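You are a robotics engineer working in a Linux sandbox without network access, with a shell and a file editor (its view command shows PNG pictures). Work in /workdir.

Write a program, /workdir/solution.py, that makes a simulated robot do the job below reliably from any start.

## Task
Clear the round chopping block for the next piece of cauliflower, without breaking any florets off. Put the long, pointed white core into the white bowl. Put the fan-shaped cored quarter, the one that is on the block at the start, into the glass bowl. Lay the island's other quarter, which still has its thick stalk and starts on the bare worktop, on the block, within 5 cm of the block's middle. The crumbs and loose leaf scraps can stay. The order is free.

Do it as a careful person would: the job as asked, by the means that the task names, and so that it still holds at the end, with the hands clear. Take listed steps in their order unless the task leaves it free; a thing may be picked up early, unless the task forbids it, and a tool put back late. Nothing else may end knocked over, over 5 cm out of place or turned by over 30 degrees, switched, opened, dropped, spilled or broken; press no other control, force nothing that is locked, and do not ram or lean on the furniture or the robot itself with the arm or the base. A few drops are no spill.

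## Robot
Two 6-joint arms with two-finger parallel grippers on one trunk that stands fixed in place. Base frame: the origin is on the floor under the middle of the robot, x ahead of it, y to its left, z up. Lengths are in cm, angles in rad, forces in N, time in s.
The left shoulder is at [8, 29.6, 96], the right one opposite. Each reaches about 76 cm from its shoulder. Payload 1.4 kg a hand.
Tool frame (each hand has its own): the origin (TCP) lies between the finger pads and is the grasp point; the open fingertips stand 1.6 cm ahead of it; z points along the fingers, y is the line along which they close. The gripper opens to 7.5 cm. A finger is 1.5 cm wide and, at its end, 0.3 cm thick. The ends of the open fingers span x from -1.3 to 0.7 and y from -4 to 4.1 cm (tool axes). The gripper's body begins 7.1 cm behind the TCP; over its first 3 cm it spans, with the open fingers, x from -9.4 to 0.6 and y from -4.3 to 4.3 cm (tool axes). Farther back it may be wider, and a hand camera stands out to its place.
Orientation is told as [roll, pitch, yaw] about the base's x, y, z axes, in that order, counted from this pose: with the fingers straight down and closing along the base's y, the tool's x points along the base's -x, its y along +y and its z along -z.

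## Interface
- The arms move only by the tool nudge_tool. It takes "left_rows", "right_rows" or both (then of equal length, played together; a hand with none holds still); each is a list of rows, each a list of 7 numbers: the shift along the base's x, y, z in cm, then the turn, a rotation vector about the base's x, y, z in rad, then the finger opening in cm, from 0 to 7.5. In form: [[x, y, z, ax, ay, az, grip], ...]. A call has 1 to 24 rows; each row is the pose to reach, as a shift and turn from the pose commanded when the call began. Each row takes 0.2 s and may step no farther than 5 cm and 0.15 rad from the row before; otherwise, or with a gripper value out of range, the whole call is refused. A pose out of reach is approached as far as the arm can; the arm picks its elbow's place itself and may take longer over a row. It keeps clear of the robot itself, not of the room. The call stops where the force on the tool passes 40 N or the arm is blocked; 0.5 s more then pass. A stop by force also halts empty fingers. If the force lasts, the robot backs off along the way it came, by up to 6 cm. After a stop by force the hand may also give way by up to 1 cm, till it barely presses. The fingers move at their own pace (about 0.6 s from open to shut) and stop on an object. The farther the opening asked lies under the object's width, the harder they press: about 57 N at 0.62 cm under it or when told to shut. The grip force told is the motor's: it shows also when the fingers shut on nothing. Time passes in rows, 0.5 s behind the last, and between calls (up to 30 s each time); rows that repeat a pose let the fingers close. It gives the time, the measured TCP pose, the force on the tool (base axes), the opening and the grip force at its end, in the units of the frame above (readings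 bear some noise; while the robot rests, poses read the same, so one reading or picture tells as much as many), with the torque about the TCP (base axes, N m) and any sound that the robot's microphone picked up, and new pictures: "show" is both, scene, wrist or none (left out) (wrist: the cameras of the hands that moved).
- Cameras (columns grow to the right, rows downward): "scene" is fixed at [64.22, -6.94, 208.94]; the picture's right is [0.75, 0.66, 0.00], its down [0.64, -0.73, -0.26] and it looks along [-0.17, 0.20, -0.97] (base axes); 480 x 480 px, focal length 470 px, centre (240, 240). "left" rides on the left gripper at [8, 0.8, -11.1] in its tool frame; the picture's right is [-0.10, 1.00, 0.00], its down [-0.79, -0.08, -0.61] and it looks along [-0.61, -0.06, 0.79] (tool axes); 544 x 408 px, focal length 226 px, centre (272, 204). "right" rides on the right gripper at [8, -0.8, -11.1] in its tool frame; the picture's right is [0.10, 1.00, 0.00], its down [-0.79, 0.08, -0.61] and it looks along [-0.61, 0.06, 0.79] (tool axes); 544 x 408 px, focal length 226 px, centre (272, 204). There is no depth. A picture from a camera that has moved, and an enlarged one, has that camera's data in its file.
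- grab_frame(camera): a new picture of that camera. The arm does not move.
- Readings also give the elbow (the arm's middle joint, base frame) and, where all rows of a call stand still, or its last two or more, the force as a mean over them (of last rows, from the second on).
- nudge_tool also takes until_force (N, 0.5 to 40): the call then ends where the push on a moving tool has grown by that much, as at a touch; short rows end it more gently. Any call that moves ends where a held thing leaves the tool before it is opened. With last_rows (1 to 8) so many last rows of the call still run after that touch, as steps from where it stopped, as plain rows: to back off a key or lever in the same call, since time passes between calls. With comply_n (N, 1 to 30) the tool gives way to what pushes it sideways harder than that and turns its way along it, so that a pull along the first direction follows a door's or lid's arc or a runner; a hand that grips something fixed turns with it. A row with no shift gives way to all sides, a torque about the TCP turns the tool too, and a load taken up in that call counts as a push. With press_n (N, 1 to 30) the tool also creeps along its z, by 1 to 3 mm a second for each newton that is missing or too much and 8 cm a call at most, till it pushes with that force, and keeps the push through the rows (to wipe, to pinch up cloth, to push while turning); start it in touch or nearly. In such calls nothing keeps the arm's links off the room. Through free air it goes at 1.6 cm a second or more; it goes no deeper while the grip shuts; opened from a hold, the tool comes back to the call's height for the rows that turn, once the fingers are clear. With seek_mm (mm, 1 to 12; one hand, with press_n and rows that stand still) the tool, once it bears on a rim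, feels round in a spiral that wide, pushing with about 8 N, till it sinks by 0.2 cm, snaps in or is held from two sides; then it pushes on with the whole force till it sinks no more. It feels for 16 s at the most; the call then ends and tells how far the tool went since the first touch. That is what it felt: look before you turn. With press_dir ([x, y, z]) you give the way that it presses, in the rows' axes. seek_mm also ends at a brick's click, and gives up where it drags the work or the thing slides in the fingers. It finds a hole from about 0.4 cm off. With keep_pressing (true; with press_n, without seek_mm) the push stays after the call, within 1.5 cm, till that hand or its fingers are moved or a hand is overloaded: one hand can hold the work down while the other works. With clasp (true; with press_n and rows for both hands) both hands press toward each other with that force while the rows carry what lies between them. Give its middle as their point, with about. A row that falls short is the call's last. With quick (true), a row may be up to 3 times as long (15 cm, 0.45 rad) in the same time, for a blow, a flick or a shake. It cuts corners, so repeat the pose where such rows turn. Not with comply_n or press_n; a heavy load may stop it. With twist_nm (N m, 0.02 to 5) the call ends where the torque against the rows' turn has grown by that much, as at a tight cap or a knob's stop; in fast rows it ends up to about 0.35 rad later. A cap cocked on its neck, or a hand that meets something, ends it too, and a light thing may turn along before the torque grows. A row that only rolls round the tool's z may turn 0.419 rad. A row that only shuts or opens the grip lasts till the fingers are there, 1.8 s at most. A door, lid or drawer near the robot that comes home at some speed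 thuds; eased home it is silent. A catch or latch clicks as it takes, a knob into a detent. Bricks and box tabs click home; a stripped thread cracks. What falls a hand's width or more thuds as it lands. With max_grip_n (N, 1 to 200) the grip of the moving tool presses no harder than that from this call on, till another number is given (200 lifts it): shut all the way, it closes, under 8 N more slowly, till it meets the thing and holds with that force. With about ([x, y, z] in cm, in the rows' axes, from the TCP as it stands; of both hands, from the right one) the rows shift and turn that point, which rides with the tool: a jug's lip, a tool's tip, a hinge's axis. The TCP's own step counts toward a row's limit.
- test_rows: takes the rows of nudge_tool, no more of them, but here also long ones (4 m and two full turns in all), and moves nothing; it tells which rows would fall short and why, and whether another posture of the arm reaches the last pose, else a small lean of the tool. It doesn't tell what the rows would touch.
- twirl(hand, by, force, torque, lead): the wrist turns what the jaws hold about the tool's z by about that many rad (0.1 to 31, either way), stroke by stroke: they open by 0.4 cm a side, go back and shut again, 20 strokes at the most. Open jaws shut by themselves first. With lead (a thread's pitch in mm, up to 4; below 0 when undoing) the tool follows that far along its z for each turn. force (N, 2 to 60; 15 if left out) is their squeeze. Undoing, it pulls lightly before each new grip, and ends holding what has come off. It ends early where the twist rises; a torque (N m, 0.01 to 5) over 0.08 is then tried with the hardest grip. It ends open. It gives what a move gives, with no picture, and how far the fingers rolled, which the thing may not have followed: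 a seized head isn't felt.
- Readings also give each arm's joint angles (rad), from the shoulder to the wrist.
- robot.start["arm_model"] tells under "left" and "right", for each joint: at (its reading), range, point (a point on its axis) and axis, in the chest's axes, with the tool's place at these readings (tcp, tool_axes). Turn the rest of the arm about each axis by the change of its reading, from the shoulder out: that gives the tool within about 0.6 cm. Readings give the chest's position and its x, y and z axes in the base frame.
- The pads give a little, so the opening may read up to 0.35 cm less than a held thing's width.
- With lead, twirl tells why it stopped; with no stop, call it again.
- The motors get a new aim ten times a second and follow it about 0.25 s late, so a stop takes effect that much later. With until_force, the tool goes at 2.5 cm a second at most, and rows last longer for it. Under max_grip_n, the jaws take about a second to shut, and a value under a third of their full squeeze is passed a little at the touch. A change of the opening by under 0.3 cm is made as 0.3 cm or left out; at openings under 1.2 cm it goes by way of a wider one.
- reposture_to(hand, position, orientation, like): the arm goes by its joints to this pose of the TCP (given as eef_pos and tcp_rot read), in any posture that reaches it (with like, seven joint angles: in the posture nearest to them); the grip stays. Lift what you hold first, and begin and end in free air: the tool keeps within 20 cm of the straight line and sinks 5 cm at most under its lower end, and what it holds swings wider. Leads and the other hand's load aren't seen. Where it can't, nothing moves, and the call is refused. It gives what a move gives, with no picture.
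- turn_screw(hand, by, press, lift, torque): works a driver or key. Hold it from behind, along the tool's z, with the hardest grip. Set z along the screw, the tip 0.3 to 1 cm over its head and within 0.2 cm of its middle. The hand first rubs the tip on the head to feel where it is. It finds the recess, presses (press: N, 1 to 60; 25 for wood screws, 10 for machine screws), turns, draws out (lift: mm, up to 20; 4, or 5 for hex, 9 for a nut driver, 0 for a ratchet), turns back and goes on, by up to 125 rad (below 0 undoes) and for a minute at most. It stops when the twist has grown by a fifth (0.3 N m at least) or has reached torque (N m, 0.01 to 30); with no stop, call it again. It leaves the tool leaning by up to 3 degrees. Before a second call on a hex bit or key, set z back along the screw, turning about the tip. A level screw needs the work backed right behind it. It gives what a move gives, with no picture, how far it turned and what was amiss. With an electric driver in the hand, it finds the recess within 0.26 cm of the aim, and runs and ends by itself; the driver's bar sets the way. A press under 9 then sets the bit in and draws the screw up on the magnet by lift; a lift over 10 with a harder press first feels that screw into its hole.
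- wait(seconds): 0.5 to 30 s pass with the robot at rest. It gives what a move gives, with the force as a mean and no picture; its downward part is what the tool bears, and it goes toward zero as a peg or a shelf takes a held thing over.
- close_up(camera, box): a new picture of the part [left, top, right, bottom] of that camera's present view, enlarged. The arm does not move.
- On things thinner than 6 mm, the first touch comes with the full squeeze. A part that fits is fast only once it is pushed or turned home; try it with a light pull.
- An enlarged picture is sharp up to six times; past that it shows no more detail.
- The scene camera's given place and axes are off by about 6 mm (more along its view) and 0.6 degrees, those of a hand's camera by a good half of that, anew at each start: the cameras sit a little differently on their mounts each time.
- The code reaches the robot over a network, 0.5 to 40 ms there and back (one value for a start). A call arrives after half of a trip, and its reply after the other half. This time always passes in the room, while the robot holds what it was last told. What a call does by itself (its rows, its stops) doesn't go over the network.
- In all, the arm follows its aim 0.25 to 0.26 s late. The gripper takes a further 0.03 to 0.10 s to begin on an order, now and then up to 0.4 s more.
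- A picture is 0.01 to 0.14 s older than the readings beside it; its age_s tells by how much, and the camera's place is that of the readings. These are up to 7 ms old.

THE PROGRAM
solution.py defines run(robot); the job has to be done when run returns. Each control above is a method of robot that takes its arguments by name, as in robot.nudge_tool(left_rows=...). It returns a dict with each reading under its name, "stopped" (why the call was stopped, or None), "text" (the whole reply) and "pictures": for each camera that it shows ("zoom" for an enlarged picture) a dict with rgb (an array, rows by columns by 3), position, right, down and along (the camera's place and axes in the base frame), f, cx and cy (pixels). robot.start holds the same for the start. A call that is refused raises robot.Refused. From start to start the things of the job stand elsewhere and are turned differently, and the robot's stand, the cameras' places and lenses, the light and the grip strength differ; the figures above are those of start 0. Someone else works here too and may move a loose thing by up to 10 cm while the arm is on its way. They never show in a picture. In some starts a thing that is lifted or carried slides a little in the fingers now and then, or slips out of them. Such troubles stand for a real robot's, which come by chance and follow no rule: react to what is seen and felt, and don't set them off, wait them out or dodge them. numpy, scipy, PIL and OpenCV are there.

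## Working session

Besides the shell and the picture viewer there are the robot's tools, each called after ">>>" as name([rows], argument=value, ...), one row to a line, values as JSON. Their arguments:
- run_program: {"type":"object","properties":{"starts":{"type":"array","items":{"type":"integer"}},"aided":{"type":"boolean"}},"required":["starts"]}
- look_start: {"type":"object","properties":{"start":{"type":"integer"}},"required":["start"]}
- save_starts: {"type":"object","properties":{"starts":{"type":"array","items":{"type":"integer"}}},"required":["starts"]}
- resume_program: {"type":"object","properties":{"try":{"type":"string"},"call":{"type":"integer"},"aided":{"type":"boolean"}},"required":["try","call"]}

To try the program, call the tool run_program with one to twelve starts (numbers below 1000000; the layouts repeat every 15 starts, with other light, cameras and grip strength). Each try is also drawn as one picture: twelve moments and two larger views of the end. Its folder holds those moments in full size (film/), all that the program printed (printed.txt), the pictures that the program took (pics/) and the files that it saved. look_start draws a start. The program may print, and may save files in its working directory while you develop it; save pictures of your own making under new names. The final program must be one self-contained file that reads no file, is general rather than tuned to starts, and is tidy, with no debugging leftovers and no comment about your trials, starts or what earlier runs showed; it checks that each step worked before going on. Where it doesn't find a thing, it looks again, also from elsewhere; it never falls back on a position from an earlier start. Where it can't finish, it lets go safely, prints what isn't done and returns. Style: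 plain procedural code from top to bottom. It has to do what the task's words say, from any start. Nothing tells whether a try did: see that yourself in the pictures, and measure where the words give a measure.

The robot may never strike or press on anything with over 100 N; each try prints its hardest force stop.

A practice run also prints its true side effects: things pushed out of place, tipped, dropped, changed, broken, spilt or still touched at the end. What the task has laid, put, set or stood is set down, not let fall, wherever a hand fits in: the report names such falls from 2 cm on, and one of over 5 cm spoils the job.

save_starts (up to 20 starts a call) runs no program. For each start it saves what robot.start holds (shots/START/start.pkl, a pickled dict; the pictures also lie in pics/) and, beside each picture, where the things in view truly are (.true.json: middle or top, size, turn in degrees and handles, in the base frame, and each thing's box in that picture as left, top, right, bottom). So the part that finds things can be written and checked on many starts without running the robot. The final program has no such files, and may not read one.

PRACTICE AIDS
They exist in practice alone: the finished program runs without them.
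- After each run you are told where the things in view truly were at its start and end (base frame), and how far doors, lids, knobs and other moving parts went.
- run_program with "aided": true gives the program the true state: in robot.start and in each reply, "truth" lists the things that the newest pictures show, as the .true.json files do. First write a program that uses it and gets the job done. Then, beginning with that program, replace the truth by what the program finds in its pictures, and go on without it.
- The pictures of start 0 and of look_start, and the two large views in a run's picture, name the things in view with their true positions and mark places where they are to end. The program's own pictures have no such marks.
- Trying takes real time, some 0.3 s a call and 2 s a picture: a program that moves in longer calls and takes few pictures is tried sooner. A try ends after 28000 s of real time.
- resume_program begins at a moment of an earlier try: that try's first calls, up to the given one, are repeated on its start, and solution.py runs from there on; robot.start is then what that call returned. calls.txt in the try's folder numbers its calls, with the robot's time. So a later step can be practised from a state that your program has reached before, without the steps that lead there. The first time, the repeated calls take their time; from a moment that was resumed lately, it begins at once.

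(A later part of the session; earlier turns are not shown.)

```bash
cd /workdir; cat p0_head.py p2_geom.py; cut -c1-200 p1_shapes.py | head -60
```

```text
"""Clears the chopping block: the cored quarter goes into the glass bowl, the core into the white
bowl, and the quarter with the stalk onto the middle of the block.

The world frame is the base frame as the scene camera sees it. Lengths are in cm, angles in rad,
and poses are 4 x 4 matrices. Each piece is found by fitting the outline of its shape to a picture;
the same fits tell a Kalman filter how far the hands truly lie from their readings.
"""
from itertools import product
from types import SimpleNamespace

import cv2
import numpy as np
from scipy import ndimage
from scipy.spatial import ConvexHull
from scipy.spatial.transform import Rotation

WORKTOP = 91.4
BLOCK_TOP = 99.2
BLOCK_RADIUS = 20.1
# The inside of either bowl, from its middle to the edge of its lip: radius and height.
BOWL_RADII = np.array([0.0, 4.0, 5.4, 6.6, 7.6, 8.3, 8.9, 9.4, 10.4])
BOWL_HEIGHTS = WORKTOP + np.array([0.9, 0.9, 1.5, 2.8, 4.6, 6.6, 8.6, 9.3, 9.3])
BOWLS = ("glass bowl", "white bowl")
VESSELS = ("block",) + BOWLS
GOALS = {"cored quarter": "glass bowl", "core": "white bowl", "stalk quarter": "block"}

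SIDES = {"left": 1, "right": -1}
CELL = 0.3
OPEN = 7.5
OPENINGS = {"cored quarter": OPEN, "core": 6.0, "stalk quarter": OPEN}
GRIP_FORCE = 28
# How far each piece's weight pulls the soft arm down.
SAGS = {"cored quarter": 1.8, "core": 0.4, "stalk quarter": 2.0}
# Joints, alike for both arms: yaw, shoulder, elbow, wrist pitch, wrist swing, roll.
LOWEST = np.array([-1.7, -1.5, 0.4, -1.53, -1.45, -2.05])
HIGHEST = np.array([1.7, 2.05, 3.05, 1.53, 1.45, 2.05])

# What the filter estimates: joint offsets, shifts of the hand cameras on their mounts, the shift
# from the base frame to the world frame, and a correction to the pose of the piece in work.
JOINTS = {"left": slice(0, 6), "right": slice(6, 12)}
MOUNT = {"left": slice(12, 15), "right": slice(15, 18)}
SHIFT = slice(18, 21)
PIECE = slice(21, 27)
JOINT_SPREAD = np.radians([1.5, 1.5, 1.5, 3.0, 3.0, 3.5])


# ---------------------------------------------------------------- geometry

def unit(vectors):
    return vectors / (np.linalg.norm(vectors, axis=-1, keepdims=True) + 1e-12)


def pose(position=(0, 0, 0), turn=(0, 0, 0)):
    """Poses from positions and rotation vectors."""
    position, turn = np.broadcast_arrays(np.array(position, float), np.array(turn, float))
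    poses = np.tile(np.eye(4), position.shape[:-1] + (1, 1))
    poses[..., :3, :3] = Rotation.from_rotvec(turn.reshape(-1, 3).copy()).as_matrix().reshape(turn.shape + (3,))
    poses[..., :3, 3] = position
    return poses


def apply(poses, points):
    return points @ np.swapaxes(poses[..., :3, :3], -1, -2) + poses[..., None, :3, 3]


def nudged(poses, step):
    """The poses shifted by step[:3] and turned on the spot by step[3:]."""
    step = np.array(step, float)
    moved = pose(turn=step[..., 3:]) @ poses
    moved[..., :3, 3] = poses[..., :3, 3] + step[..., :3]
    return moved


def backed(tools, distance):
    """The tool poses drawn back along the fingers."""
    return tools @ pose((0, 0, -distance))


def withdrawn(name, tools, distance):
    """The tool poses drawn away from a piece: along the fingers, and from the core upward as well."""
    way = unit([0, 0, float(name == "core")] - tools[..., :3, 2])
    return pose(distance * way) @ tools


def step_between(start, end):
    shift = end[..., :3, 3] - start[..., :3, 3]
    turn = end[..., :3, :3] @ np.swapaxes(start[..., :3, :3], -1, -2)
    return np.concatenate([shift, Rotation.from_matrix(turn.reshape(-1, 3, 3)).as_rotvec().reshape(shift.shape)], -1)


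def directions(count):
    """Unit vectors spread evenly over the sphere."""
    z = 1 - (2 * np.arange(count) + 1) / count
    angle = 2.39996 * np.arange(count)
    return np.c_[np.sqrt(1 - z * z) * np.cos(angle), np.sqrt(1 - z * z) * np.sin(angle), z]


def piece_mesh(name):
    """Corners and outward triangles of a piece, whose whole surface faces away from its centre."""
    corners = np.array(SURFACES[name].replace(",", " ").split(), float).reshape(-1, 3) / 10
    rays = unit(corners / ([1, 3, 1] if name == "core" else 1))
    faces = ConvexHull(rays).simplices
    return corners, np.where(np.linalg.det(rays[faces])[:, None] > 0, faces, faces[:, ::-1])


def finger_mesh():
    """The sides of the open fingers that a hand camera sees, in the tool frame."""
    edge = np.array([[0.87, 5.7, -4.73], [0.87, 4.35, -1.48], [0.76, 3.93, 1.38], [0.15, 3.9, 2.1],
                     [-0.85, 3.74, 1.17], [-4.38, 3.99, -2.3]])
    fan = np.array([[5, k, k + 1] for k in range(4)])
    return np.vstack([edge, edge * [1, -1, 1]]), np.vstack([fan, fan[:, ::-1] + 6])


# ---------------------------------------------------------------- arms

TOOL_AXES = pose(turn=(0, np.pi / 2, 0))
WRIST_TO_TOOL = TOOL_AXES @ pose((4.4, 0, 16.64))
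UPPER_ARM, FOREARM, FOREARM_BEND, WRIST_LINK = 26.4, 25.224, 0.2402, 7.4


def forward(hand, joints):
    """The tool's pose, and the places of shoulder, elbow and wrist."""
    yaw, lift, bend, nod, swing, roll = np.moveaxis(joints, -1, 0)
    fore = lift + bend - np.pi / 2
    tilts = np.stack([0 * lift, lift - np.pi / 2, fore - FOREARM_BEND, fore + nod], -1)
    lengths = [2, UPPER_ARM, FOREARM, WRIST_LINK]
    out = np.cumsum(lengths * np.cos(tilts), -1)
    up = -np.cumsum(lengths * np.sin(tilts), -1)
    chain = np.stack([out * np.cos(yaw)[..., None], out * np.sin(yaw)[..., None], up], -1)
    chain += [6, 30 * SIDES[hand], 96]
    wrist = pose(chain[..., 3, :])
    for angle, axis in ((yaw, 2), (fore + nod, 1), (swing, 2), (roll, 0)):
        wrist = wrist @ pose(turn=angle[..., None] * np.eye(3)[axis])
    return wrist @ WRIST_TO_TOOL, chain[..., :3, :]


def inverse(hand, tool):
    """The joints for a tool pose; out of reach, the elbow's angle lies beyond its limit."""
    wrist = tool @ np.linalg.inv(WRIST_TO_TOOL)
    x, y, z = np.moveaxis(wrist[..., :3, 3] - [6, 30 * SIDES[hand], 96], -1, 0)
    yaw = np.arctan2(y, x)
    axes = pose(turn=yaw[..., None] * [0, 0, -1]) @ wrist
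    pitch, roll = np.arctan2(-axes[..., 2, 0], axes[..., 0, 0]), np.arctan2(-axes[..., 1, 2], axes[..., 1, 1])
    swing = np.arcsin(np.clip(axes[..., 1, 0], -1, 1))
    out, up = np.hypot(x, y) - 2 - WRIST_LINK * np.cos(pitch), z + WRIST_LINK * np.sin(pitch)
    cosine = (out ** 2 + up ** 2 - UPPER_ARM ** 2 - FOREARM ** 2) / (2 * UPPER_ARM * FOREARM)
    fold = np.arccos(np.clip(cosine, -1, 1))
    lift = np.arctan2(out, up) - np.arctan2(FOREARM * np.sin(fold), UPPER_ARM + FOREARM * np.cos(fold))
    bend = fold + FOREARM_BEND - np.maximum(cosine - 1, 0)
    return np.stack([yaw, lift, bend, pitch - lift - bend + np.pi / 2, swing, roll], -1)


def joint_room(joints):
    return np.minimum(joints - LOWEST, HIGHEST - joints).min(-1)


def read_pose(job, hand):
    turn = Rotation.from_euler("xyz", job.reading[hand + "_tcp_rot"]) * Rotation.from_rotvec([0, np.pi, 0])
    return pose(job.reading[hand + "_eef_pos"], turn.as_rotvec())


def read_joints(job, hand):
    return inverse(hand, read_pose(job, hand))


def true_pose(job, hand, joints=None, state=None):
    """Where the tool is in the world when the joints read so."""
    joints = read_joints(job, hand) if joints is None else joints
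    state = job.state if state is None else state
    return pose(state[SHIFT]) @ forward(hand, joints + state[JOINTS[hand]])[0]


def joints_for(job, hand, tool):
    """What the joints read when the tool has this pose in the world."""
    return inverse(hand, pose(-job.state[SHIFT]) @ tool) - job.state[JOINTS[hand]]


def gripper_balls(opening):
    """Balls (x, y, z, radius) that fill the gripper and its camera, in the tool frame."""
    balls = [(x, side * (opening / 2 + radius), z, radius)
             for z, radius, back, count in ((1.4, 0.15, -0.7, 2), (0.3, 0.22, -1.8, 3), (-1.2, 0.42, -3.3, 3),
                                            (-2.7, 0.72, -4.9, 4), (-4.1, 1.05, -6.7, 4), (-5.4, 1.35, -9.4, 5))
             for x in np.linspace(0.7 - radius, back + radius, count) for side in (-1, 1)]
    balls += [(x, y, -7.3, 1.3) for x in (-8.3, -5.7, -3.2, -0.7) for y in (-3.1, 0, 3.1)]
    balls += [(-4.4, 0, -10.5, 3.2), (-4.4, 0, -13.5, 3.2), (-4.4, 0, -17, 3.8), (-4.4, 0, -20, 3.8),
              (1.5, 0, -12, 1.2), (4.5, 0, -12, 1.2), (8.4, 0, -12, 2.4)]
    return np.array(balls)


def arm_balls(job, hand, joints, opening=OPEN):
    """Centres in the world, and radii, of balls that fill the gripper and the forearm."""
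    tool, chain = forward(hand, joints + job.state[JOINTS[hand]])
    gripper = gripper_balls(opening)
    share = np.linspace(0, 1, 7)[:, None]
    forearm = chain[..., 1:2, :] * (1 - share) + chain[..., 2:3, :] * share
    centres = np.concatenate([apply(tool, gripper[:, :3]), forearm], -2) + job.state[SHIFT]
    return centres, np.r_[gripper[:, 3], np.full(len(share), 4.8)]

# Points on the surface of each piece (x, y, z in mm from its centre of mass, lying cut side up).
SURFACES = {
    "cored quarter": """
        -6,-25,-36 -8,-16,-36 14,-12,-36 42,-5,-36 -12,-4,-36 -1,10,-36 -24,13,-36 49,15,-36
        21,20,-36 -10,23,-36 26,24,-36 0,25,-36 14,-21,-35 52,1,-35 23,29,-35 16,30,-35 26,-18,-34
        -22,-1,-34 -22,-5,-33 27,28,-33 -13,32,-33 44,-6,-32 43,31,-32 37,35,-32 -2,-33,-31
        47,-8,-31 -14,-6,-31 -34,-4,-31 -31,25,-31 38,26,-31 48,28,-31 -23,31,-31 -24,-27,-30
        -40,2,-30 29,29,-30 19,30,-30 26,36,-30 9,-30,-29 14,42,-29 -21,-10,-28 52,14,-28 23,30,-28
        29,38,-28 5,43,-28 11,43,-28 16,-30,-27 50,28,-27 11,34,-27 -14,-40,-26 13,-27,-26
        34,-26,-26 3,35,-26 -18,36,-26 -25,-40,-24 6,-38,-24 -34,-24,-24 47,33,-24 38,39,-24
        27,-33,-23 -30,-17,-23 -7,37,-23 11,46,-23 -35,-18,-22 47,-16,-22 -4,42,-22 12,-40,-21
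        -50,10,-21 -40,-31,-20 33,43,-20 23,47,-20 22,-41,-19 40,36,-19 6,-45,-18 55,-13,-18
        -52,-11,-18 -29,-44,-17 -42,-26,-17 58,-9,-17 -13,40,-17 33,-35,-16 39,-34,-16 38,-27,-16
        -41,-21,-16 -52,17,-16 -13,44,-16 28,-36,-15 43,-32,-15 33,-31,-15 46,-29,-15 -18,39,-15
        -13,-50,-14 -40,-32,-14 56,-2,-14 52,36,-14 39,40,-14 46,42,-14 35,44,-14 42,45,-14
        36,-39,-13 -53,-12,-13 54,22,-13 -58,-2,-12 -17,-53,-10 -21,-49,-10 4,-48,-10 10,-47,-10
        15,-47,-10 -46,-19,-10 56,-3,-10 45,47,-10 8,54,-10 -6,-53,-9 23,-45,-9 45,-36,-9 -20,44,-9
        33,48,-8 -1,54,-8 -12,-56,-7 56,-26,-7 29,50,-7 38,50,-7 5,-54,-6 -17,-53,-5 -17,47,-5
        -1,-53,-4 38,-47,-4 -36,40,-4 -26,-40,-3 39,49,-3 18,55,-3 52,-29,-2 -64,16,-2 -56,27,-2
        32,48,-2 28,-58,-1 -19,44,-1 28,51,-1 9,-64,1 -46,-10,1 -65,17,2 31,54,2 -3,-57,3 -54,32,3
        33,50,3 13,58,3 31,45,6 42,-49,8 24,61,8 -63,25,9 -19,45,9 -7,-54,10 -27,47,10 39,-56,11
        34,3,11 -6,55,11 9,-72,12 19,-69,12 42,-51,12 -47,37,13 -41,42,13 -25,-26,14 39,-58,15
        -62,24,15 -61,29,15 38,-53,17 -15,47,17 -13,51,19 31,-68,22 21,17,22 9,57,22 27,-32,25
        -14,46,25 31,-52,26 10,54,26 -40,5,28 -8,51,28 1,55,28 -57,29,29 -55,34,29 23,-69,30
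        18,-5,30 13,12,30 -17,46,32 4,8,33 -6,-34,34 -38,41,34 20,-66,35 21,-55,35 -16,26,35
        -27,37,36 14,-39,37 -4,-31,38 1,-29,38 -21,-11,38 -40,40,38 1,-39,39 -12,-21,39 -16,-8,39
        -38,18,41 -51,33,41""",
    "core": """
        16,-40,-15 -10,-1,-15 6,63,-15 -14,-40,-14 -19,-32,-14 6,-14,-14 -17,-7,-14 0,12,-14
        16,16,-14 8,25,-14 -5,45,-14 18,-8,-13 -10,39,-13 16,61,-13 -1,-41,-12 -18,-38,-12
        -20,-30,-11 -18,6,-11 5,63,-11 -22,1,-10 -5,40,-8 -5,52,-8 13,74,-8 -16,-7,-7 7,-41,-6
        -23,-32,-6 -13,18,-6 -11,36,-6 -19,-38,-5 -20,0,-5 -5,39,-5 -6,52,-5 15,-37,-4 -21,6,-4
        -12,12,-4 -6,-40,-3 14,16,-3 3,52,-3 -17,-20,-2 -21,0,-2 -12,7,-2 -14,18,-2 -23,-34,-1
        15,-25,-1 -16,7,-1 -4,38,-1 7,59,-1 -17,-11,0 -4,48,0 -15,-21,1 -20,-2,1 2,-40,2 14,-37,2
        -16,-6,2 -9,33,2 -1,46,2 11,48,2 -11,7,3 -11,26,3 -2,35,3 -18,1,4 13,3,4 7,-41,5 -20,-31,5
        -14,-22,5 -17,-15,5 -8,32,5 -11,-35,6 -12,15,6 -16,-32,7 -13,-25,7 -10,4,7 0,38,7 10,-37,9
        9,21,9 -16,-2,10 -9,3,10 7,29,10 -2,-32,11 -12,13,11 -5,27,11 -10,-28,13 -14,-20,13 8,-6,13
        1,0,14 -1,5,14 -12,9,14 7,20,14 5,-34,15 8,-30,15 -16,-2,15 -7,10,15 -1,-28,16 10,-26,17
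        -2,13,17 2,13,17 9,14,17 6,-32,18 9,-30,21 -6,-22,21 -14,-15,25 -10,-15,25 0,-21,27
        -1,-14,28 -7,-28,29 7,-34,34 -2,-31,38 -1,-36,39 5,-32,39 3,-38,40""",
    "stalk quarter": """
        18,-23,-34 -16,-21,-33 6,-21,-33 42,-15,-33 13,-11,-33 45,-6,-33 47,-3,-33 -22,-1,-33
        -27,3,-33 40,7,-33 -1,9,-33 20,18,-33 -24,19,-33 38,24,-33 -19,26,-33 -7,31,-33 -15,34,-33
        0,40,-33 -4,41,-33 -9,-26,-32 27,38,-32 16,43,-32 10,-29,-31 -30,-15,-31 49,-8,-31 -8,36,-31
        -28,-4,-30 -26,14,-30 -23,29,-30 49,-4,-29 -18,35,-29 -27,20,-28 17,47,-28 -10,-32,-27
        -2,-28,-27 43,3,-27 -38,17,-27 20,44,-27 -6,47,-27 -38,-18,-26 -38,-11,-26 -32,24,-26
        -14,37,-26 -39,-1,-25 12,50,-25 -35,-25,-24 -36,-6,-24 1,50,-24 -43,-9,-23 17,50,-23
        8,-36,-22 37,-27,-22 -32,30,-22 -19,43,-21 46,-21,-20 -39,-3,-20 -44,1,-20 -49,10,-20
        44,19,-20 -24,-36,-19 -1,-34,-19 -49,-20,-19 51,0,-19 44,4,-19 40,30,-18 -20,58,-18
        15,60,-18 20,-37,-17 43,-25,-17 -42,30,-17 32,38,-17 -25,43,-17 -51,-24,-16 45,12,-16
        -51,17,-16 29,44,-16 -10,-38,-15 43,-32,-15 -46,-3,-15 -51,6,-15 22,46,-15 -55,-8,-14
        45,5,-14 31,42,-14 -9,70,-14 -9,-42,-13 56,-10,-13 -53,11,-13 -29,40,-13 -30,58,-13
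        1,-41,-12 -54,-5,-12 -48,0,-11 43,17,-11 -31,51,-11 18,61,-11 42,-39,-10 50,-22,-10
        -57,-11,-10 -51,5,-10 -25,-41,-9 -17,-41,-9 45,-27,-9 -28,58,-9 -41,30,-8 -31,52,-8
        -25,58,-8 -14,-46,-7 -7,-46,-7 9,-46,-7 -43,-34,-7 45,-34,-7 46,5,-7 -36,39,-7 -24,65,-7
        -56,-23,-6 -31,43,-6 26,45,-6 4,77,-6 -23,-43,-5 52,-22,-5 -48,4,-5 28,37,-5 2,-43,-4
        51,-16,-4 -18,73,-4 8,74,-4 35,-46,-3 -51,-29,-3 13,-45,-2 48,-26,-2 -32,40,-2 -6,-49,-1
        47,-38,-1 -19,-50,0 2,-45,0 -41,-35,0 49,-20,1 -48,-11,1 -45,-31,3 -18,68,3 48,-28,4
        45,-15,4 22,34,4 -19,-50,5 22,-50,5 -41,-40,5 -50,-27,5 -6,81,6 -6,-49,7 -47,-37,7 -33,-48,8
        6,-46,8 -29,23,8 36,-50,10 31,3,10 29,-52,12 46,-39,12 -7,76,12 -3,71,13 -45,-43,14
```

```bash
cd /workdir; cat p4_plan.py
```

```text
# ---------------------------------------------------------------- planning

def ground(job, places, widen=0.0):
    """The height of the worktop, the block or a bowl's inside at these places."""
    height = np.where(np.linalg.norm(places - job.places["block"], axis=-1) < BLOCK_RADIUS, BLOCK_TOP, WORKTOP)
    for bowl in BOWLS:
        radius = np.linalg.norm(places - job.places[bowl], axis=-1) + widen
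        height = np.maximum(height, np.interp(radius, BOWL_RADII, BOWL_HEIGHTS, right=WORKTOP))
    return height


def distance_table(radii, heights):
    """Signed distances to a round solid on the worktop, by radius and by height over 80 cm, in mm steps."""
    radius, height = np.mgrid[0:50:0.1, 80:140:0.1]
    solid = height < np.interp(radius, radii, heights, right=WORKTOP)
    return 0.1 * (ndimage.distance_transform_edt(~solid) - ndimage.distance_transform_edt(solid))


def clearance(job, centres, radii, ignore=None):
    """The least gap between the balls and the room, the pieces and the robot's trunk."""
    height = centres[..., 2]
    gaps = np.minimum(height - WORKTOP, np.maximum(centres[..., 0] - 12, height - 100))
    for name in job.places.keys() & VESSELS:
        radius = np.linalg.norm(centres[..., :2] - job.places[name], axis=-1)
        cells = np.minimum(10 * radius + 0.5, 499).astype(int), np.clip(10 * height - 799.5, 0, 599).astype(int)
        gaps = np.minimum(gaps, job.tables[name][cells])
    normals = directions(60).T
    for name, placed in job.pieces.items():
        if name != ignore:
            near = np.linalg.norm(centres - placed[:3, 3], axis=-1) < 20
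            extents = (apply(placed, job.meshes[name][0]) @ normals).max(0)
            gaps[near] = np.minimum(gaps[near], (centres[near] @ normals - extents).max(-1))
    return (gaps - radii).min(-1)


def arm_clearance(job, hand, joints, opening, ignore=None):
    """The arm's clearance, less a margin that grows with the distance from the fingertips."""
    centres, radii = arm_balls(job, hand, joints, opening)
    fingertips = centres[..., :4, :].mean(-2, keepdims=True)
    margins = np.minimum(0.15 * np.linalg.norm(centres - fingertips, axis=-1) - 0.6, 1.0)
    return clearance(job, centres, radii + margins, ignore)


def shortfall(value, wanted):
    """From 0 where the value is as wanted to 1 where it is 0, and steeply on from there."""
    lack = np.maximum(1 - value / wanted, 0)
    return lack ** 2 + 10 * np.maximum(lack - 1, 0)


def grasp_distance(first, second):
    """How much two poses differ, a radian counting as 5 cm."""
    return np.linalg.norm(step_between(first, second) * [1, 1, 1, 5, 5, 5], axis=-1)


def tool_pose(position, closing, ahead):
    closing = unit(closing)
    ahead = unit(ahead - closing * (ahead @ closing))
    return pose(position, Rotation.from_matrix(np.column_stack([np.cross(closing, ahead), closing, ahead])).as_rotvec())


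def quarter_grasps(job, name):
    """Tool poses in the world that pinch a quarter, with the width that they grip and their cost."""
    for row in np.array(GRASPS[name]):
        tool = job.pieces[name] @ tool_pose(row[:3] / 10, row[3:6], row[6:9])
        for angle in np.linspace(-row[9], row[9], 2 * int(row[9] / 8) + 1):
            yield tool @ pose(turn=(0, np.radians(angle), 0)), row[10] / 10, row[11] + 0.5 * (angle / max(row[9], 15)) ** 2


def pad_contacts(points, tools, inset):
    """For each tool, the two points, in its frame, that pads smaller by the inset would meet first."""
    local = apply(np.linalg.inv(tools), points)
    x, y, z = np.moveaxis(local, -1, 0)
    outside = 100 * (np.minimum(np.minimum(1.5 - z, 0.7 - x), 0.7 * (x - z + 2.1)) < inset)
    each = np.arange(len(tools))
    return np.array([local[each, (y - outside).argmax(1)], local[each, (y + outside).argmin(1)]])


def core_grasps(job, name):
    """The same for the core: across it, about square to a flat side, with a fingertip down at its
    support. A pinch costs the more the more the core narrows under the pads."""
    placed, (corners, faces) = job.pieces[name], job.meshes[name]
    shares = np.array([share for share in product((0, 1, 2, 3), repeat=3) if sum(share) == 3]) / 3
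    points = apply(placed, np.unique((shares @ corners[faces]).reshape(-1, 3).round(1), axis=0))
    flat = min(CORE_FLATS @ placed[:3, :3].T, key=lambda normal: abs(normal[2]))
    station, yaw, tilt, side, slant = np.array(list(product(
        (-2, -0.7, 0.6, 2), (-0.2, 0, 0.2), np.arange(-0.48, 0.5, 0.16), (0, np.pi), np.arange(-0.9, 0.91, 0.15)))).T[..., None]
    tools = (pose(placed[:3, 3] + station * placed[:3, 1], (np.arctan2(-flat[0], flat[1]) + yaw) * [0, 0, 1])
             @ pose(turn=(np.pi + tilt) * [1, 0, 0]) @ pose(turn=slant * [0, 1, 0]) @ pose(turn=side * [0, 0, 1]) @ pose((0, 0, -1)))
    upward = unit([0, 0, 1] - tools[:, :3, 1] * tools[:, 2:3, 1])
    tips = gripper_balls(3.3)[:4]
    for _ in range(2):
        height = (apply(tools, tips[:, :3])[..., 2] - tips[:, 3]).min(1) - points[:, 2].min() - 0.1
        tools[:, :3, 3] -= upward * (height / upward[:, 2])[:, None]
        contacts = pad_contacts(points, tools, 0)
        tools[:, :3, 3] += tools[:, :3, 1] * contacts[..., 1:2].mean(0)
    inner, contacts, outer = (pad_contacts(points, tools, inset) for inset in (0.45, 0, -0.5))
    widths = contacts[0, :, 1] - contacts[1, :, 1]
    skew = np.linalg.norm((contacts[0] - contacts[1])[:, ::2], axis=1) / np.maximum(widths, 0.1)
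    costs = (((inner - contacts)[..., 1] / 0.4) ** 2).sum(0) + (skew / 0.6) ** 2 + (yaw[:, 0] / 0.3) ** 2
    costs += 4 * shortfall(OPENINGS[name] / 2 - np.abs(outer[..., 1]).max(0), 0.7)
    return [grasp for grasp in zip(tools, widths, costs) if grasp[2] < 8]


def twisting(name, tools, placed):
    """A cost for the torque with which the piece's weight would turn it between the fingers."""
    lever = np.cross(placed[..., :3, 3] - tools[..., :3, 3], tools[..., :3, 1])[..., 2]
    return (0.03 if name == "core" else 0.4) * lever ** 2


def pick_costs(job, hand, name, tools):
    """How awkward it is for the arm to bring the hand to each of these grasps and lift the piece.
    At the core, the fingertips are meant to brush its support."""
    lowest = pose((0, 0, 1.2 * (name == "core"))) @ tools
    joints = joints_for(job, hand, np.array([lowest, backed(tools, 3), backed(tools, 6), pose((0, 0, 2)) @ tools]))
    room, gap = joint_room(joints).min(0), arm_clearance(job, hand, joints, OPENINGS[name], name).min(0)
    costs = 3 * shortfall(room, 0.22) + 3 * shortfall(gap, 0.8) + twisting(name, tools, job.pieces[name])
    for failed in job.failed[name]:
        costs += 1.5 * (grasp_distance(tools, job.pieces[name] @ failed) < 2.8)
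    return np.where((room > 0.03) & (gap > 0), costs, np.inf)


def plan_release(job, hand, name, in_hand, goal, effort=1):
    """The tool pose in which to set the piece down at the goal, and its cost. The search narrows
    in on poses in which the piece touches down low, with room for the hand."""
    corners, lying, target, in_bowl = job.meshes[name][0], job.last_seen[name], job.places[goal], goal in BOWLS
    base = np.array([6, 30 * SIDES[hand]])
    swing = np.arctan2(*(target - base)[::-1]) - np.arctan2(*(lying[:2, 3] - base)[::-1])
    start, floor = nudged(lying, np.r_[target - lying[:2, 3], 0, 0, 0, swing]), ground(job, target)
    tilt_weight = 25 if not in_bowl else 0 if name == "core" else 2
    spread = np.array([2, 2, 1, 0.7, 0.7, 0.7] if in_bowl else [0.7, 0.7, 0, 0.15, 0.15, 0.5])
    rng = np.random.default_rng(0)
    elite = np.zeros((1, 6))
    for breadth, count in ((1.2, 400), (0.5, 150), (0.3, 150), (0.2, 150), (0.12, 100), (0.07, 100)):
        steps = np.vstack([elite, rng.choice(elite, count * effort) + breadth * spread * rng.normal(size=(count * effort, 6))])
        placed = nudged(start, steps)
        points = apply(placed, corners)
        fall = np.maximum(steps[:, 2] - 1, 0)
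        rise = (ground(job, points[..., :2], 0.4) - points[..., 2]).max(1) + fall
        placed[:, 2, 3] += rise
        tools = placed @ np.linalg.inv(in_hand)
        joints = joints_for(job, hand, np.array([withdrawn(name, tools, way) for way in (0, 3, 6)] + [pose((0, 0, 2)) @ tools]))
        tilt = np.arccos(np.clip(placed[:, 2, :3] @ lying[2, :3], -1, 1))
        costs = (1.5 * (points[..., 2].min(1) + rise - floor) + 0.3 * (placed[:, 2, 3] - floor) + 2 * fall
                 + tilt_weight * tilt ** 2 + twisting(name, tools, placed) + (0.1 if in_bowl else 0.4) * (steps[:, :2] ** 2).sum(1)
                 + 4 * shortfall(joint_room(joints).min(0) - 0.03, 0.17)
                 + 8 * shortfall(arm_clearance(job, hand, joints[:3], OPENINGS[name], name).min(0), 1.0))
        order = np.argsort(costs)[:8]
        elite = steps[order]
    return tools[order[0]], costs[order[0]]


def plan_transfer(job, name, goal, hands, favoured=None):
    """The cheapest way for one of the hands to bring the piece to the goal; None if there is none."""
    tools, widths, own_costs = map(np.array, zip(*(core_grasps if name == "core" else quarter_grasps)(job, name)))
    if favoured is not None:
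        own_costs = own_costs - 1.5 * (grasp_distance(tools, job.pieces[name] @ favoured) < 1.2)
    best = SimpleNamespace(name=None, cost=40)
    for hand in hands:
        costs = own_costs + pick_costs(job, hand, name, tools)
        for _ in range(20):
            index = costs.argmin()
            if costs[index] > best.cost:
                break
            grasp = np.linalg.inv(job.pieces[name]) @ tools[index]
            release, more = plan_release(job, hand, name, np.linalg.inv(grasp), goal)
            if costs[index] + more < best.cost:
                best = SimpleNamespace(name=name, goal=goal, hand=hand, grasp=grasp, width=widths[index], release=release,
                                       cost=costs[index] + more, release_cost=more)
            costs[grasp_distance(tools, tools[index]) < 1.5] = np.inf
    return best if best.name else None


def raised(job, hand, tool, rise):
    """Joints for the tool this much higher, tipped up and drawn in as far as the arm needs for it."""
    outward = unit((tool[:3, 3] - [6, 30 * SIDES[hand], 0]) * [1, 1, 0])
    tips, pulls = np.mgrid[0:1.3:0.04, 0:8:1.0].reshape(2, -1, 1)
    steps = np.hstack([[0, 0, rise] - pulls * outward, tips * np.cross(outward, [0, 0, 1])])
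    joints = joints_for(job, hand, nudged(tool, steps))
    wanted = np.clip(joint_room(joints_for(job, hand, tool)), 0.02 + 0.01 * rise, 0.15)
    return joints[np.argmin(tips[:, 0] + 0.15 * pulls[:, 0] + 100 * np.maximum(wanted - joint_room(joints), 0))]


def plan_path(job, hand, goal, carried=None):
    """Joint corners of the lowest clear way to the goal's joints: up, across and down."""
    start = read_joints(job, hand)
    ends = true_pose(job, hand, np.array([start, goal]))
    best, best_lack = None, np.inf
    for height in np.arange(ends[:, 2, 3].min(), 128, 1.5):
        rises = np.maximum(height - ends[:, 2, 3], 0)
        corners = np.array([start, raised(job, hand, ends[0], rises[0]), raised(job, hand, ends[1], rises[1]), goal])
        joints = np.linspace(corners[:-1], corners[1:], 16, axis=1)
        gaps = arm_clearance(job, hand, joints, job.opening[hand], carried)
        if carried:
            points = apply(true_pose(job, hand, joints) @ job.in_hand, job.meshes[carried][0])
            gaps = np.minimum(gaps, clearance(job, points, 0, carried))
        wanted = np.array([min(gaps[0, 0], 2) - 0.3, 2.2, min(gaps[2, -1], 2) - 0.3])
        lack = np.maximum(wanted - gaps.min(1), 0).sum()
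        if lack < best_lack - 0.05:
            best, best_lack = corners, lack
        if lack == 0:
            break
    return best
```

```bash
cd /workdir; cat p5_job.py
```

```text
# ---------------------------------------------------------------- moving

def send(job, hand, tools, **options):
    """Moves the hand through these tool poses, as they would read. Tells whether nothing stopped it."""
    start = read_pose(job, hand)
    for first in range(0, len(tools), 24):
        part = tools[first:first + 24]
        rows = [step + [job.opening[hand]] for step in step_between(start, part).tolist()]
        try:
            job.reading = job.robot.nudge_tool(**{hand + "_rows": rows}, **options)
        except job.robot.Refused:
            return False
        if job.reading["stopped"]:
            return False
        start = part[-1]
    return True


def follow(job, hand, corners, stride):
    """Moves by the joints from where the arm is through these corners, the stride in cm a row."""
    path, start = [], read_joints(job, hand)
    for corner in corners:
        tools = forward(hand, np.linspace(start, corner, 21))[0]
        steps = step_between(tools[:-1], tools[1:])
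        length = 20 * max(np.linalg.norm(steps[:, :3], axis=1).max(), 28 * np.linalg.norm(steps[:, 3:], axis=1).max())
        path += list(np.linspace(start, corner, int(length / stride) + 2)[1:])
        start = corner
    return send(job, hand, forward(hand, np.array(path))[0])


def error_to(job, hand, joints):
    """How far the hand is from where it is at these joints, a degree counting as 0.15 cm."""
    step = step_between(read_pose(job, hand), forward(hand, joints)[0])
    return np.linalg.norm(step * [1, 1, 1, 8.6, 8.6, 8.6])


def settle(job, hand, joints, stride=1.0, tolerance=0.25, tries=3):
    """Goes to these joints and makes up for what the soft arm falls short."""
    joints = np.clip(joints, LOWEST, HIGHEST)
    for _ in range(tries):
        if error_to(job, hand, joints) > tolerance and not follow(job, hand, [joints], stride):
            return False
    return True


def travel(job, hand, joints, carried=None):
    """Goes to these joints over whatever is in the way. Tells whether the hand got there."""
    corners = plan_path(job, hand, joints, carried)
    stride = 2.0 if carried else 3.5
    if not (settle(job, hand, corners[1], stride, 1.0, 2) and follow(job, hand, corners[2:], stride)):
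        return False
    return settle(job, hand, joints, 1.0, 0.5, 2) and error_to(job, hand, joints) < 3


def set_opening(job, hand, opening, **options):
    job.opening[hand] = opening
    return send(job, hand, np.array([read_pose(job, hand)] * 3), **options)


def parked(hand):
    """Joints with the hand up and aside, out of the scene camera's view of the island."""
    return np.array([0.7 * SIDES[hand], -0.65, 1.75, 1.1, 0, 0])


def park(job, hand):
    for _ in range(3):
        if error_to(job, hand, parked(hand)) > 3:
            travel(job, hand, parked(hand))


def unfold(job, hand):
    """Takes the hand from its first pose straight up, before anything about the island is known."""
    tool = pose((-3, 0, 0)) @ true_pose(job, hand)
    rises = np.linspace(0, max(114 - tool[2, 3], 0), 5)[1:]
    follow(job, hand, [raised(job, hand, tool, rise) for rise in rises] + [parked(hand)], 3.5)


# ---------------------------------------------------------------- picking up and setting down

def viewpoint(job, hand, tool):
    """Joints for a first look along the way to a grasp, well clear of everything."""
    for distance, rise in product((11, 8), range(0, 12, 2)):
        joints = raised(job, hand, backed(tool, distance), rise)
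        if arm_clearance(job, hand, joints, OPEN) > 1.8:
            break
    return joints


def aim(job, plan):
    """Looks at the piece from close by. Returns the plan that then suits, or None if it isn't there."""
    hand, name = plan.hand, plan.name
    set_piece(job, name, job.pieces[name], job.doubts[name])
    for _ in range(3):
        if not (travel(job, hand, viewpoint(job, hand, job.pieces[name] @ plan.grasp)) and look(job, hand, name)):
            return None
        before, plan = plan, plan_transfer(job, name, plan.goal, [hand], plan.grasp)
        if plan is None or grasp_distance(before.grasp, plan.grasp) < 2:
            return plan
    return None


def reach_in(job, plan):
    """Brings the open fingers around the piece, looking on the way. Tells whether they got there."""
    hand, name = plan.hand, plan.name
    lay = job.pieces[name]
    job.opening[hand] = OPENINGS[name]
    for distance in (6, 3.5, 1.7, 0):
        for _ in range(3):
            tool = backed(job.pieces[name] @ plan.grasp, distance)
            if not settle(job, hand, joints_for(job, hand, tool), 0.6, 0.15):
                return False
            if not look(job, hand, name) or np.linalg.norm(step_between(lay, job.pieces[name])[:2]) > 3:
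                return False
            miss = (np.linalg.inv(backed(job.pieces[name] @ plan.grasp, distance)) @ true_pose(job, hand))[:3, 3]
            if (np.abs(miss) < ([0.5, 0.2, 0.5] if distance < 6 else 1)).all():
                break
    return (np.abs(miss) < 0.8).all()


def is_holding(job, hand):
    if job.reading["stopped"]:
        set_opening(job, hand, 0)
    return job.reading[hand + "_width"] > 0.6


def pick(job, plan):
    """Grips the piece and lifts it a little. Tells whether it is in the hand."""
    hand, name = plan.hand, plan.name
    if not reach_in(job, plan):
        return False
    job.last_seen[name] = job.pieces[name]
    job.in_hand = np.linalg.inv(true_pose(job, hand)) @ job.pieces[name]
    set_opening(job, hand, 0, max_grip_n=GRIP_FORCE)
    if not plan.width - 2 < job.reading[hand + "_width"] < OPENINGS[name] - 0.05:
        return False
    job.handled.add(name)
    settle(job, hand, raised(job, hand, true_pose(job, hand), 3), 0.6, 0.5)
    return is_holding(job, hand)


def hover(job, plan, goal):
    """Carries the piece to just above the goal. Returns the tool pose to let go in, or None."""
    hand, name = plan.hand, plan.name
    release, _ = plan_release(job, hand, name, job.in_hand, goal, 4)
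    bottom = apply(release @ job.in_hand, job.meshes[name][0])[:, 2].min()
    rise = max(BOWL_HEIGHTS[-1] + 1.5 - bottom, 3) if goal in BOWLS else 3
    return release if travel(job, hand, raised(job, hand, release, rise), name) else None


def lower(job, plan, release):
    """Lowers the piece until the hand no longer follows, and eases off what the arm presses."""
    hand = plan.hand
    planned = forward(hand, joints_for(job, hand, release))[0]
    settle(job, hand, inverse(hand, pose((0, 0, 2)) @ planned), 1.0, 0.4)
    lag = 0
    for _ in range(12):
        here = read_pose(job, hand)
        if lag > 2.2 or here[2, 3] < planned[2, 3] - 1.5 or not send(job, hand, pose(np.outer([1, 2, 3], [0, 0, -0.25])) @ here):
            break
        lag = max(lag + 0.75 + read_pose(job, hand)[2, 3] - here[2, 3], 0)
    ease = lag - SAGS[plan.name]
    if ease > 0:
        send(job, hand, pose(np.outer([1, 2, 3], [0, 0, ease / 3])) @ read_pose(job, hand))


def place(job, plan):
    """Carries the piece to its goal and lowers it there; failing that, to where it was picked up."""
    hand, name = plan.hand, plan.name
    job.places["origin"] = job.pieces.pop(name)[:2, 3]
    look(job, hand, name, held=True)
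    stepped_back = False
    for goal in [plan.goal] * 5 + ["origin"] * 2:
        target, before = job.places[goal], job.in_hand
        release = hover(job, plan, goal)
        if not is_holding(job, hand):
            break
        look(job, hand, name, held=True)
        seen = find_vessels(job, overview(job, "scene"))
        if goal in BOWLS and goal not in seen and not stepped_back:
            stepped_back = True
            hover(job, plan, "origin")
            find_vessels(job, overview(job, "scene"))
        elif release is not None and np.array_equal(job.places[goal], target) and grasp_distance(before, job.in_hand) < 1:
            lower(job, plan, release)
            break
    job.pieces[name] = job.last_seen[name] = true_pose(job, hand) @ job.in_hand


def let_go(job, plan):
    """Opens the fingers and draws them away."""
    hand, name = plan.hand, plan.name
    tool = true_pose(job, hand)
    set_opening(job, hand, OPENINGS[name])
    for distance in (3, 6):
        settle(job, hand, raised(job, hand, withdrawn(name, tool, distance), 0), 0.6, 0.7, 2)
    job.opening[hand] = OPEN


# ---------------------------------------------------------------- the job

def start_job(robot):
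    job = SimpleNamespace(robot=robot, reading=robot.start, places={}, pieces={}, last_seen={}, doubts={},
                          handled=set(), stowed=set(), in_hand=None, state=np.zeros(27))
    job.covariance = np.diag(np.square(np.r_[JOINT_SPREAD, JOINT_SPREAD, [0.25] * 6, 1, 1, 0.3, [0] * 6]))
    job.meshes = {name: piece_mesh(name) for name in GOALS}
    job.failed = {name: [] for name in GOALS}
    job.tables = {name: distance_table(BOWL_RADII, BOWL_HEIGHTS) for name in BOWLS}
    job.tables["block"] = distance_table([0, BLOCK_RADIUS], [BLOCK_TOP, BLOCK_TOP])
    job.opening = {hand: OPEN for hand in SIDES}
    job.last_joints = {hand: read_joints(job, hand) for hand in SIDES}
    job.mounts = {hand: np.linalg.inv(read_pose(job, hand)) @ camera_pose(robot.start["pictures"][hand]) for hand in SIDES}
    return job


def survey(job):
    """Finds the vessels and the pieces with the scene camera, and what it misses with the hands' cameras."""
    job.pieces, job.stowed, seen = {}, set(), set()
    for camera, yaw in (("scene", 0), ("scene", 0), ("left", -0.4), ("right", 0.4), ("left", 0.1), ("right", -0.1)):
        if camera in SIDES:
            travel(job, camera, np.array([yaw, -0.25, 1.35, 1.45, 0, 0]))
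        picture = overview(job, camera)
        seen |= find_vessels(job, picture) if len(seen) < len(VESSELS) else seen
        if len(seen) == len(VESSELS):
            spots = pale_spots(job, picture)
            for name, goal in GOALS.items():
                if name in job.handled and goal in BOWLS and is_filled(job, picture, goal, spots):
                    job.stowed.add(name)
                elif name not in job.pieces and name not in job.stowed:
                    find_piece(job, picture, name, spots)
        if camera in SIDES:
            park(job, camera)
        if len(job.pieces) + len(job.stowed) == len(GOALS):
            break


def from_middle(job, name):
    return np.linalg.norm(job.pieces[name][:2, 3] - job.places["block"]) if name in job.pieces else np.inf


def is_done(job, name):
    return name in job.stowed if GOALS[name] in BOWLS else from_middle(job, name) < 3


def next_plan(job):
    """A plan for the first piece that is not at its goal and can be brought there, or None."""
    for name in job.pieces:
        crowded = GOALS[name] == "block" and any(from_middle(job, other) < 14 for other in GOALS if other != name)
        plan = None if is_done(job, name) or crowded else plan_transfer(job, name, GOALS[name], list(SIDES))
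        if plan:
            return plan
    return None


def run(robot):
    job = start_job(robot)
    for hand in SIDES:
        calibrate_camera(job, hand, robot.start["pictures"][hand])
        unfold(job, hand)
    survey(job)
    for _ in range(14):
        first = next_plan(job)
        if first is None:
            break
        plan = aim(job, first)
        if plan:
            if pick(job, plan):
                place(job, plan)
            else:
                job.failed[plan.name].append(plan.grasp)
            let_go(job, plan)
        else:
            job.failed[first.name].append(first.grasp)
        park(job, first.hand)
        survey(job)
    for name, goal in GOALS.items():
        if not is_done(job, name):
            print(f"Not done: the {name} was not seen {'in' if goal in BOWLS else 'on the middle of'} the {goal}.")
```

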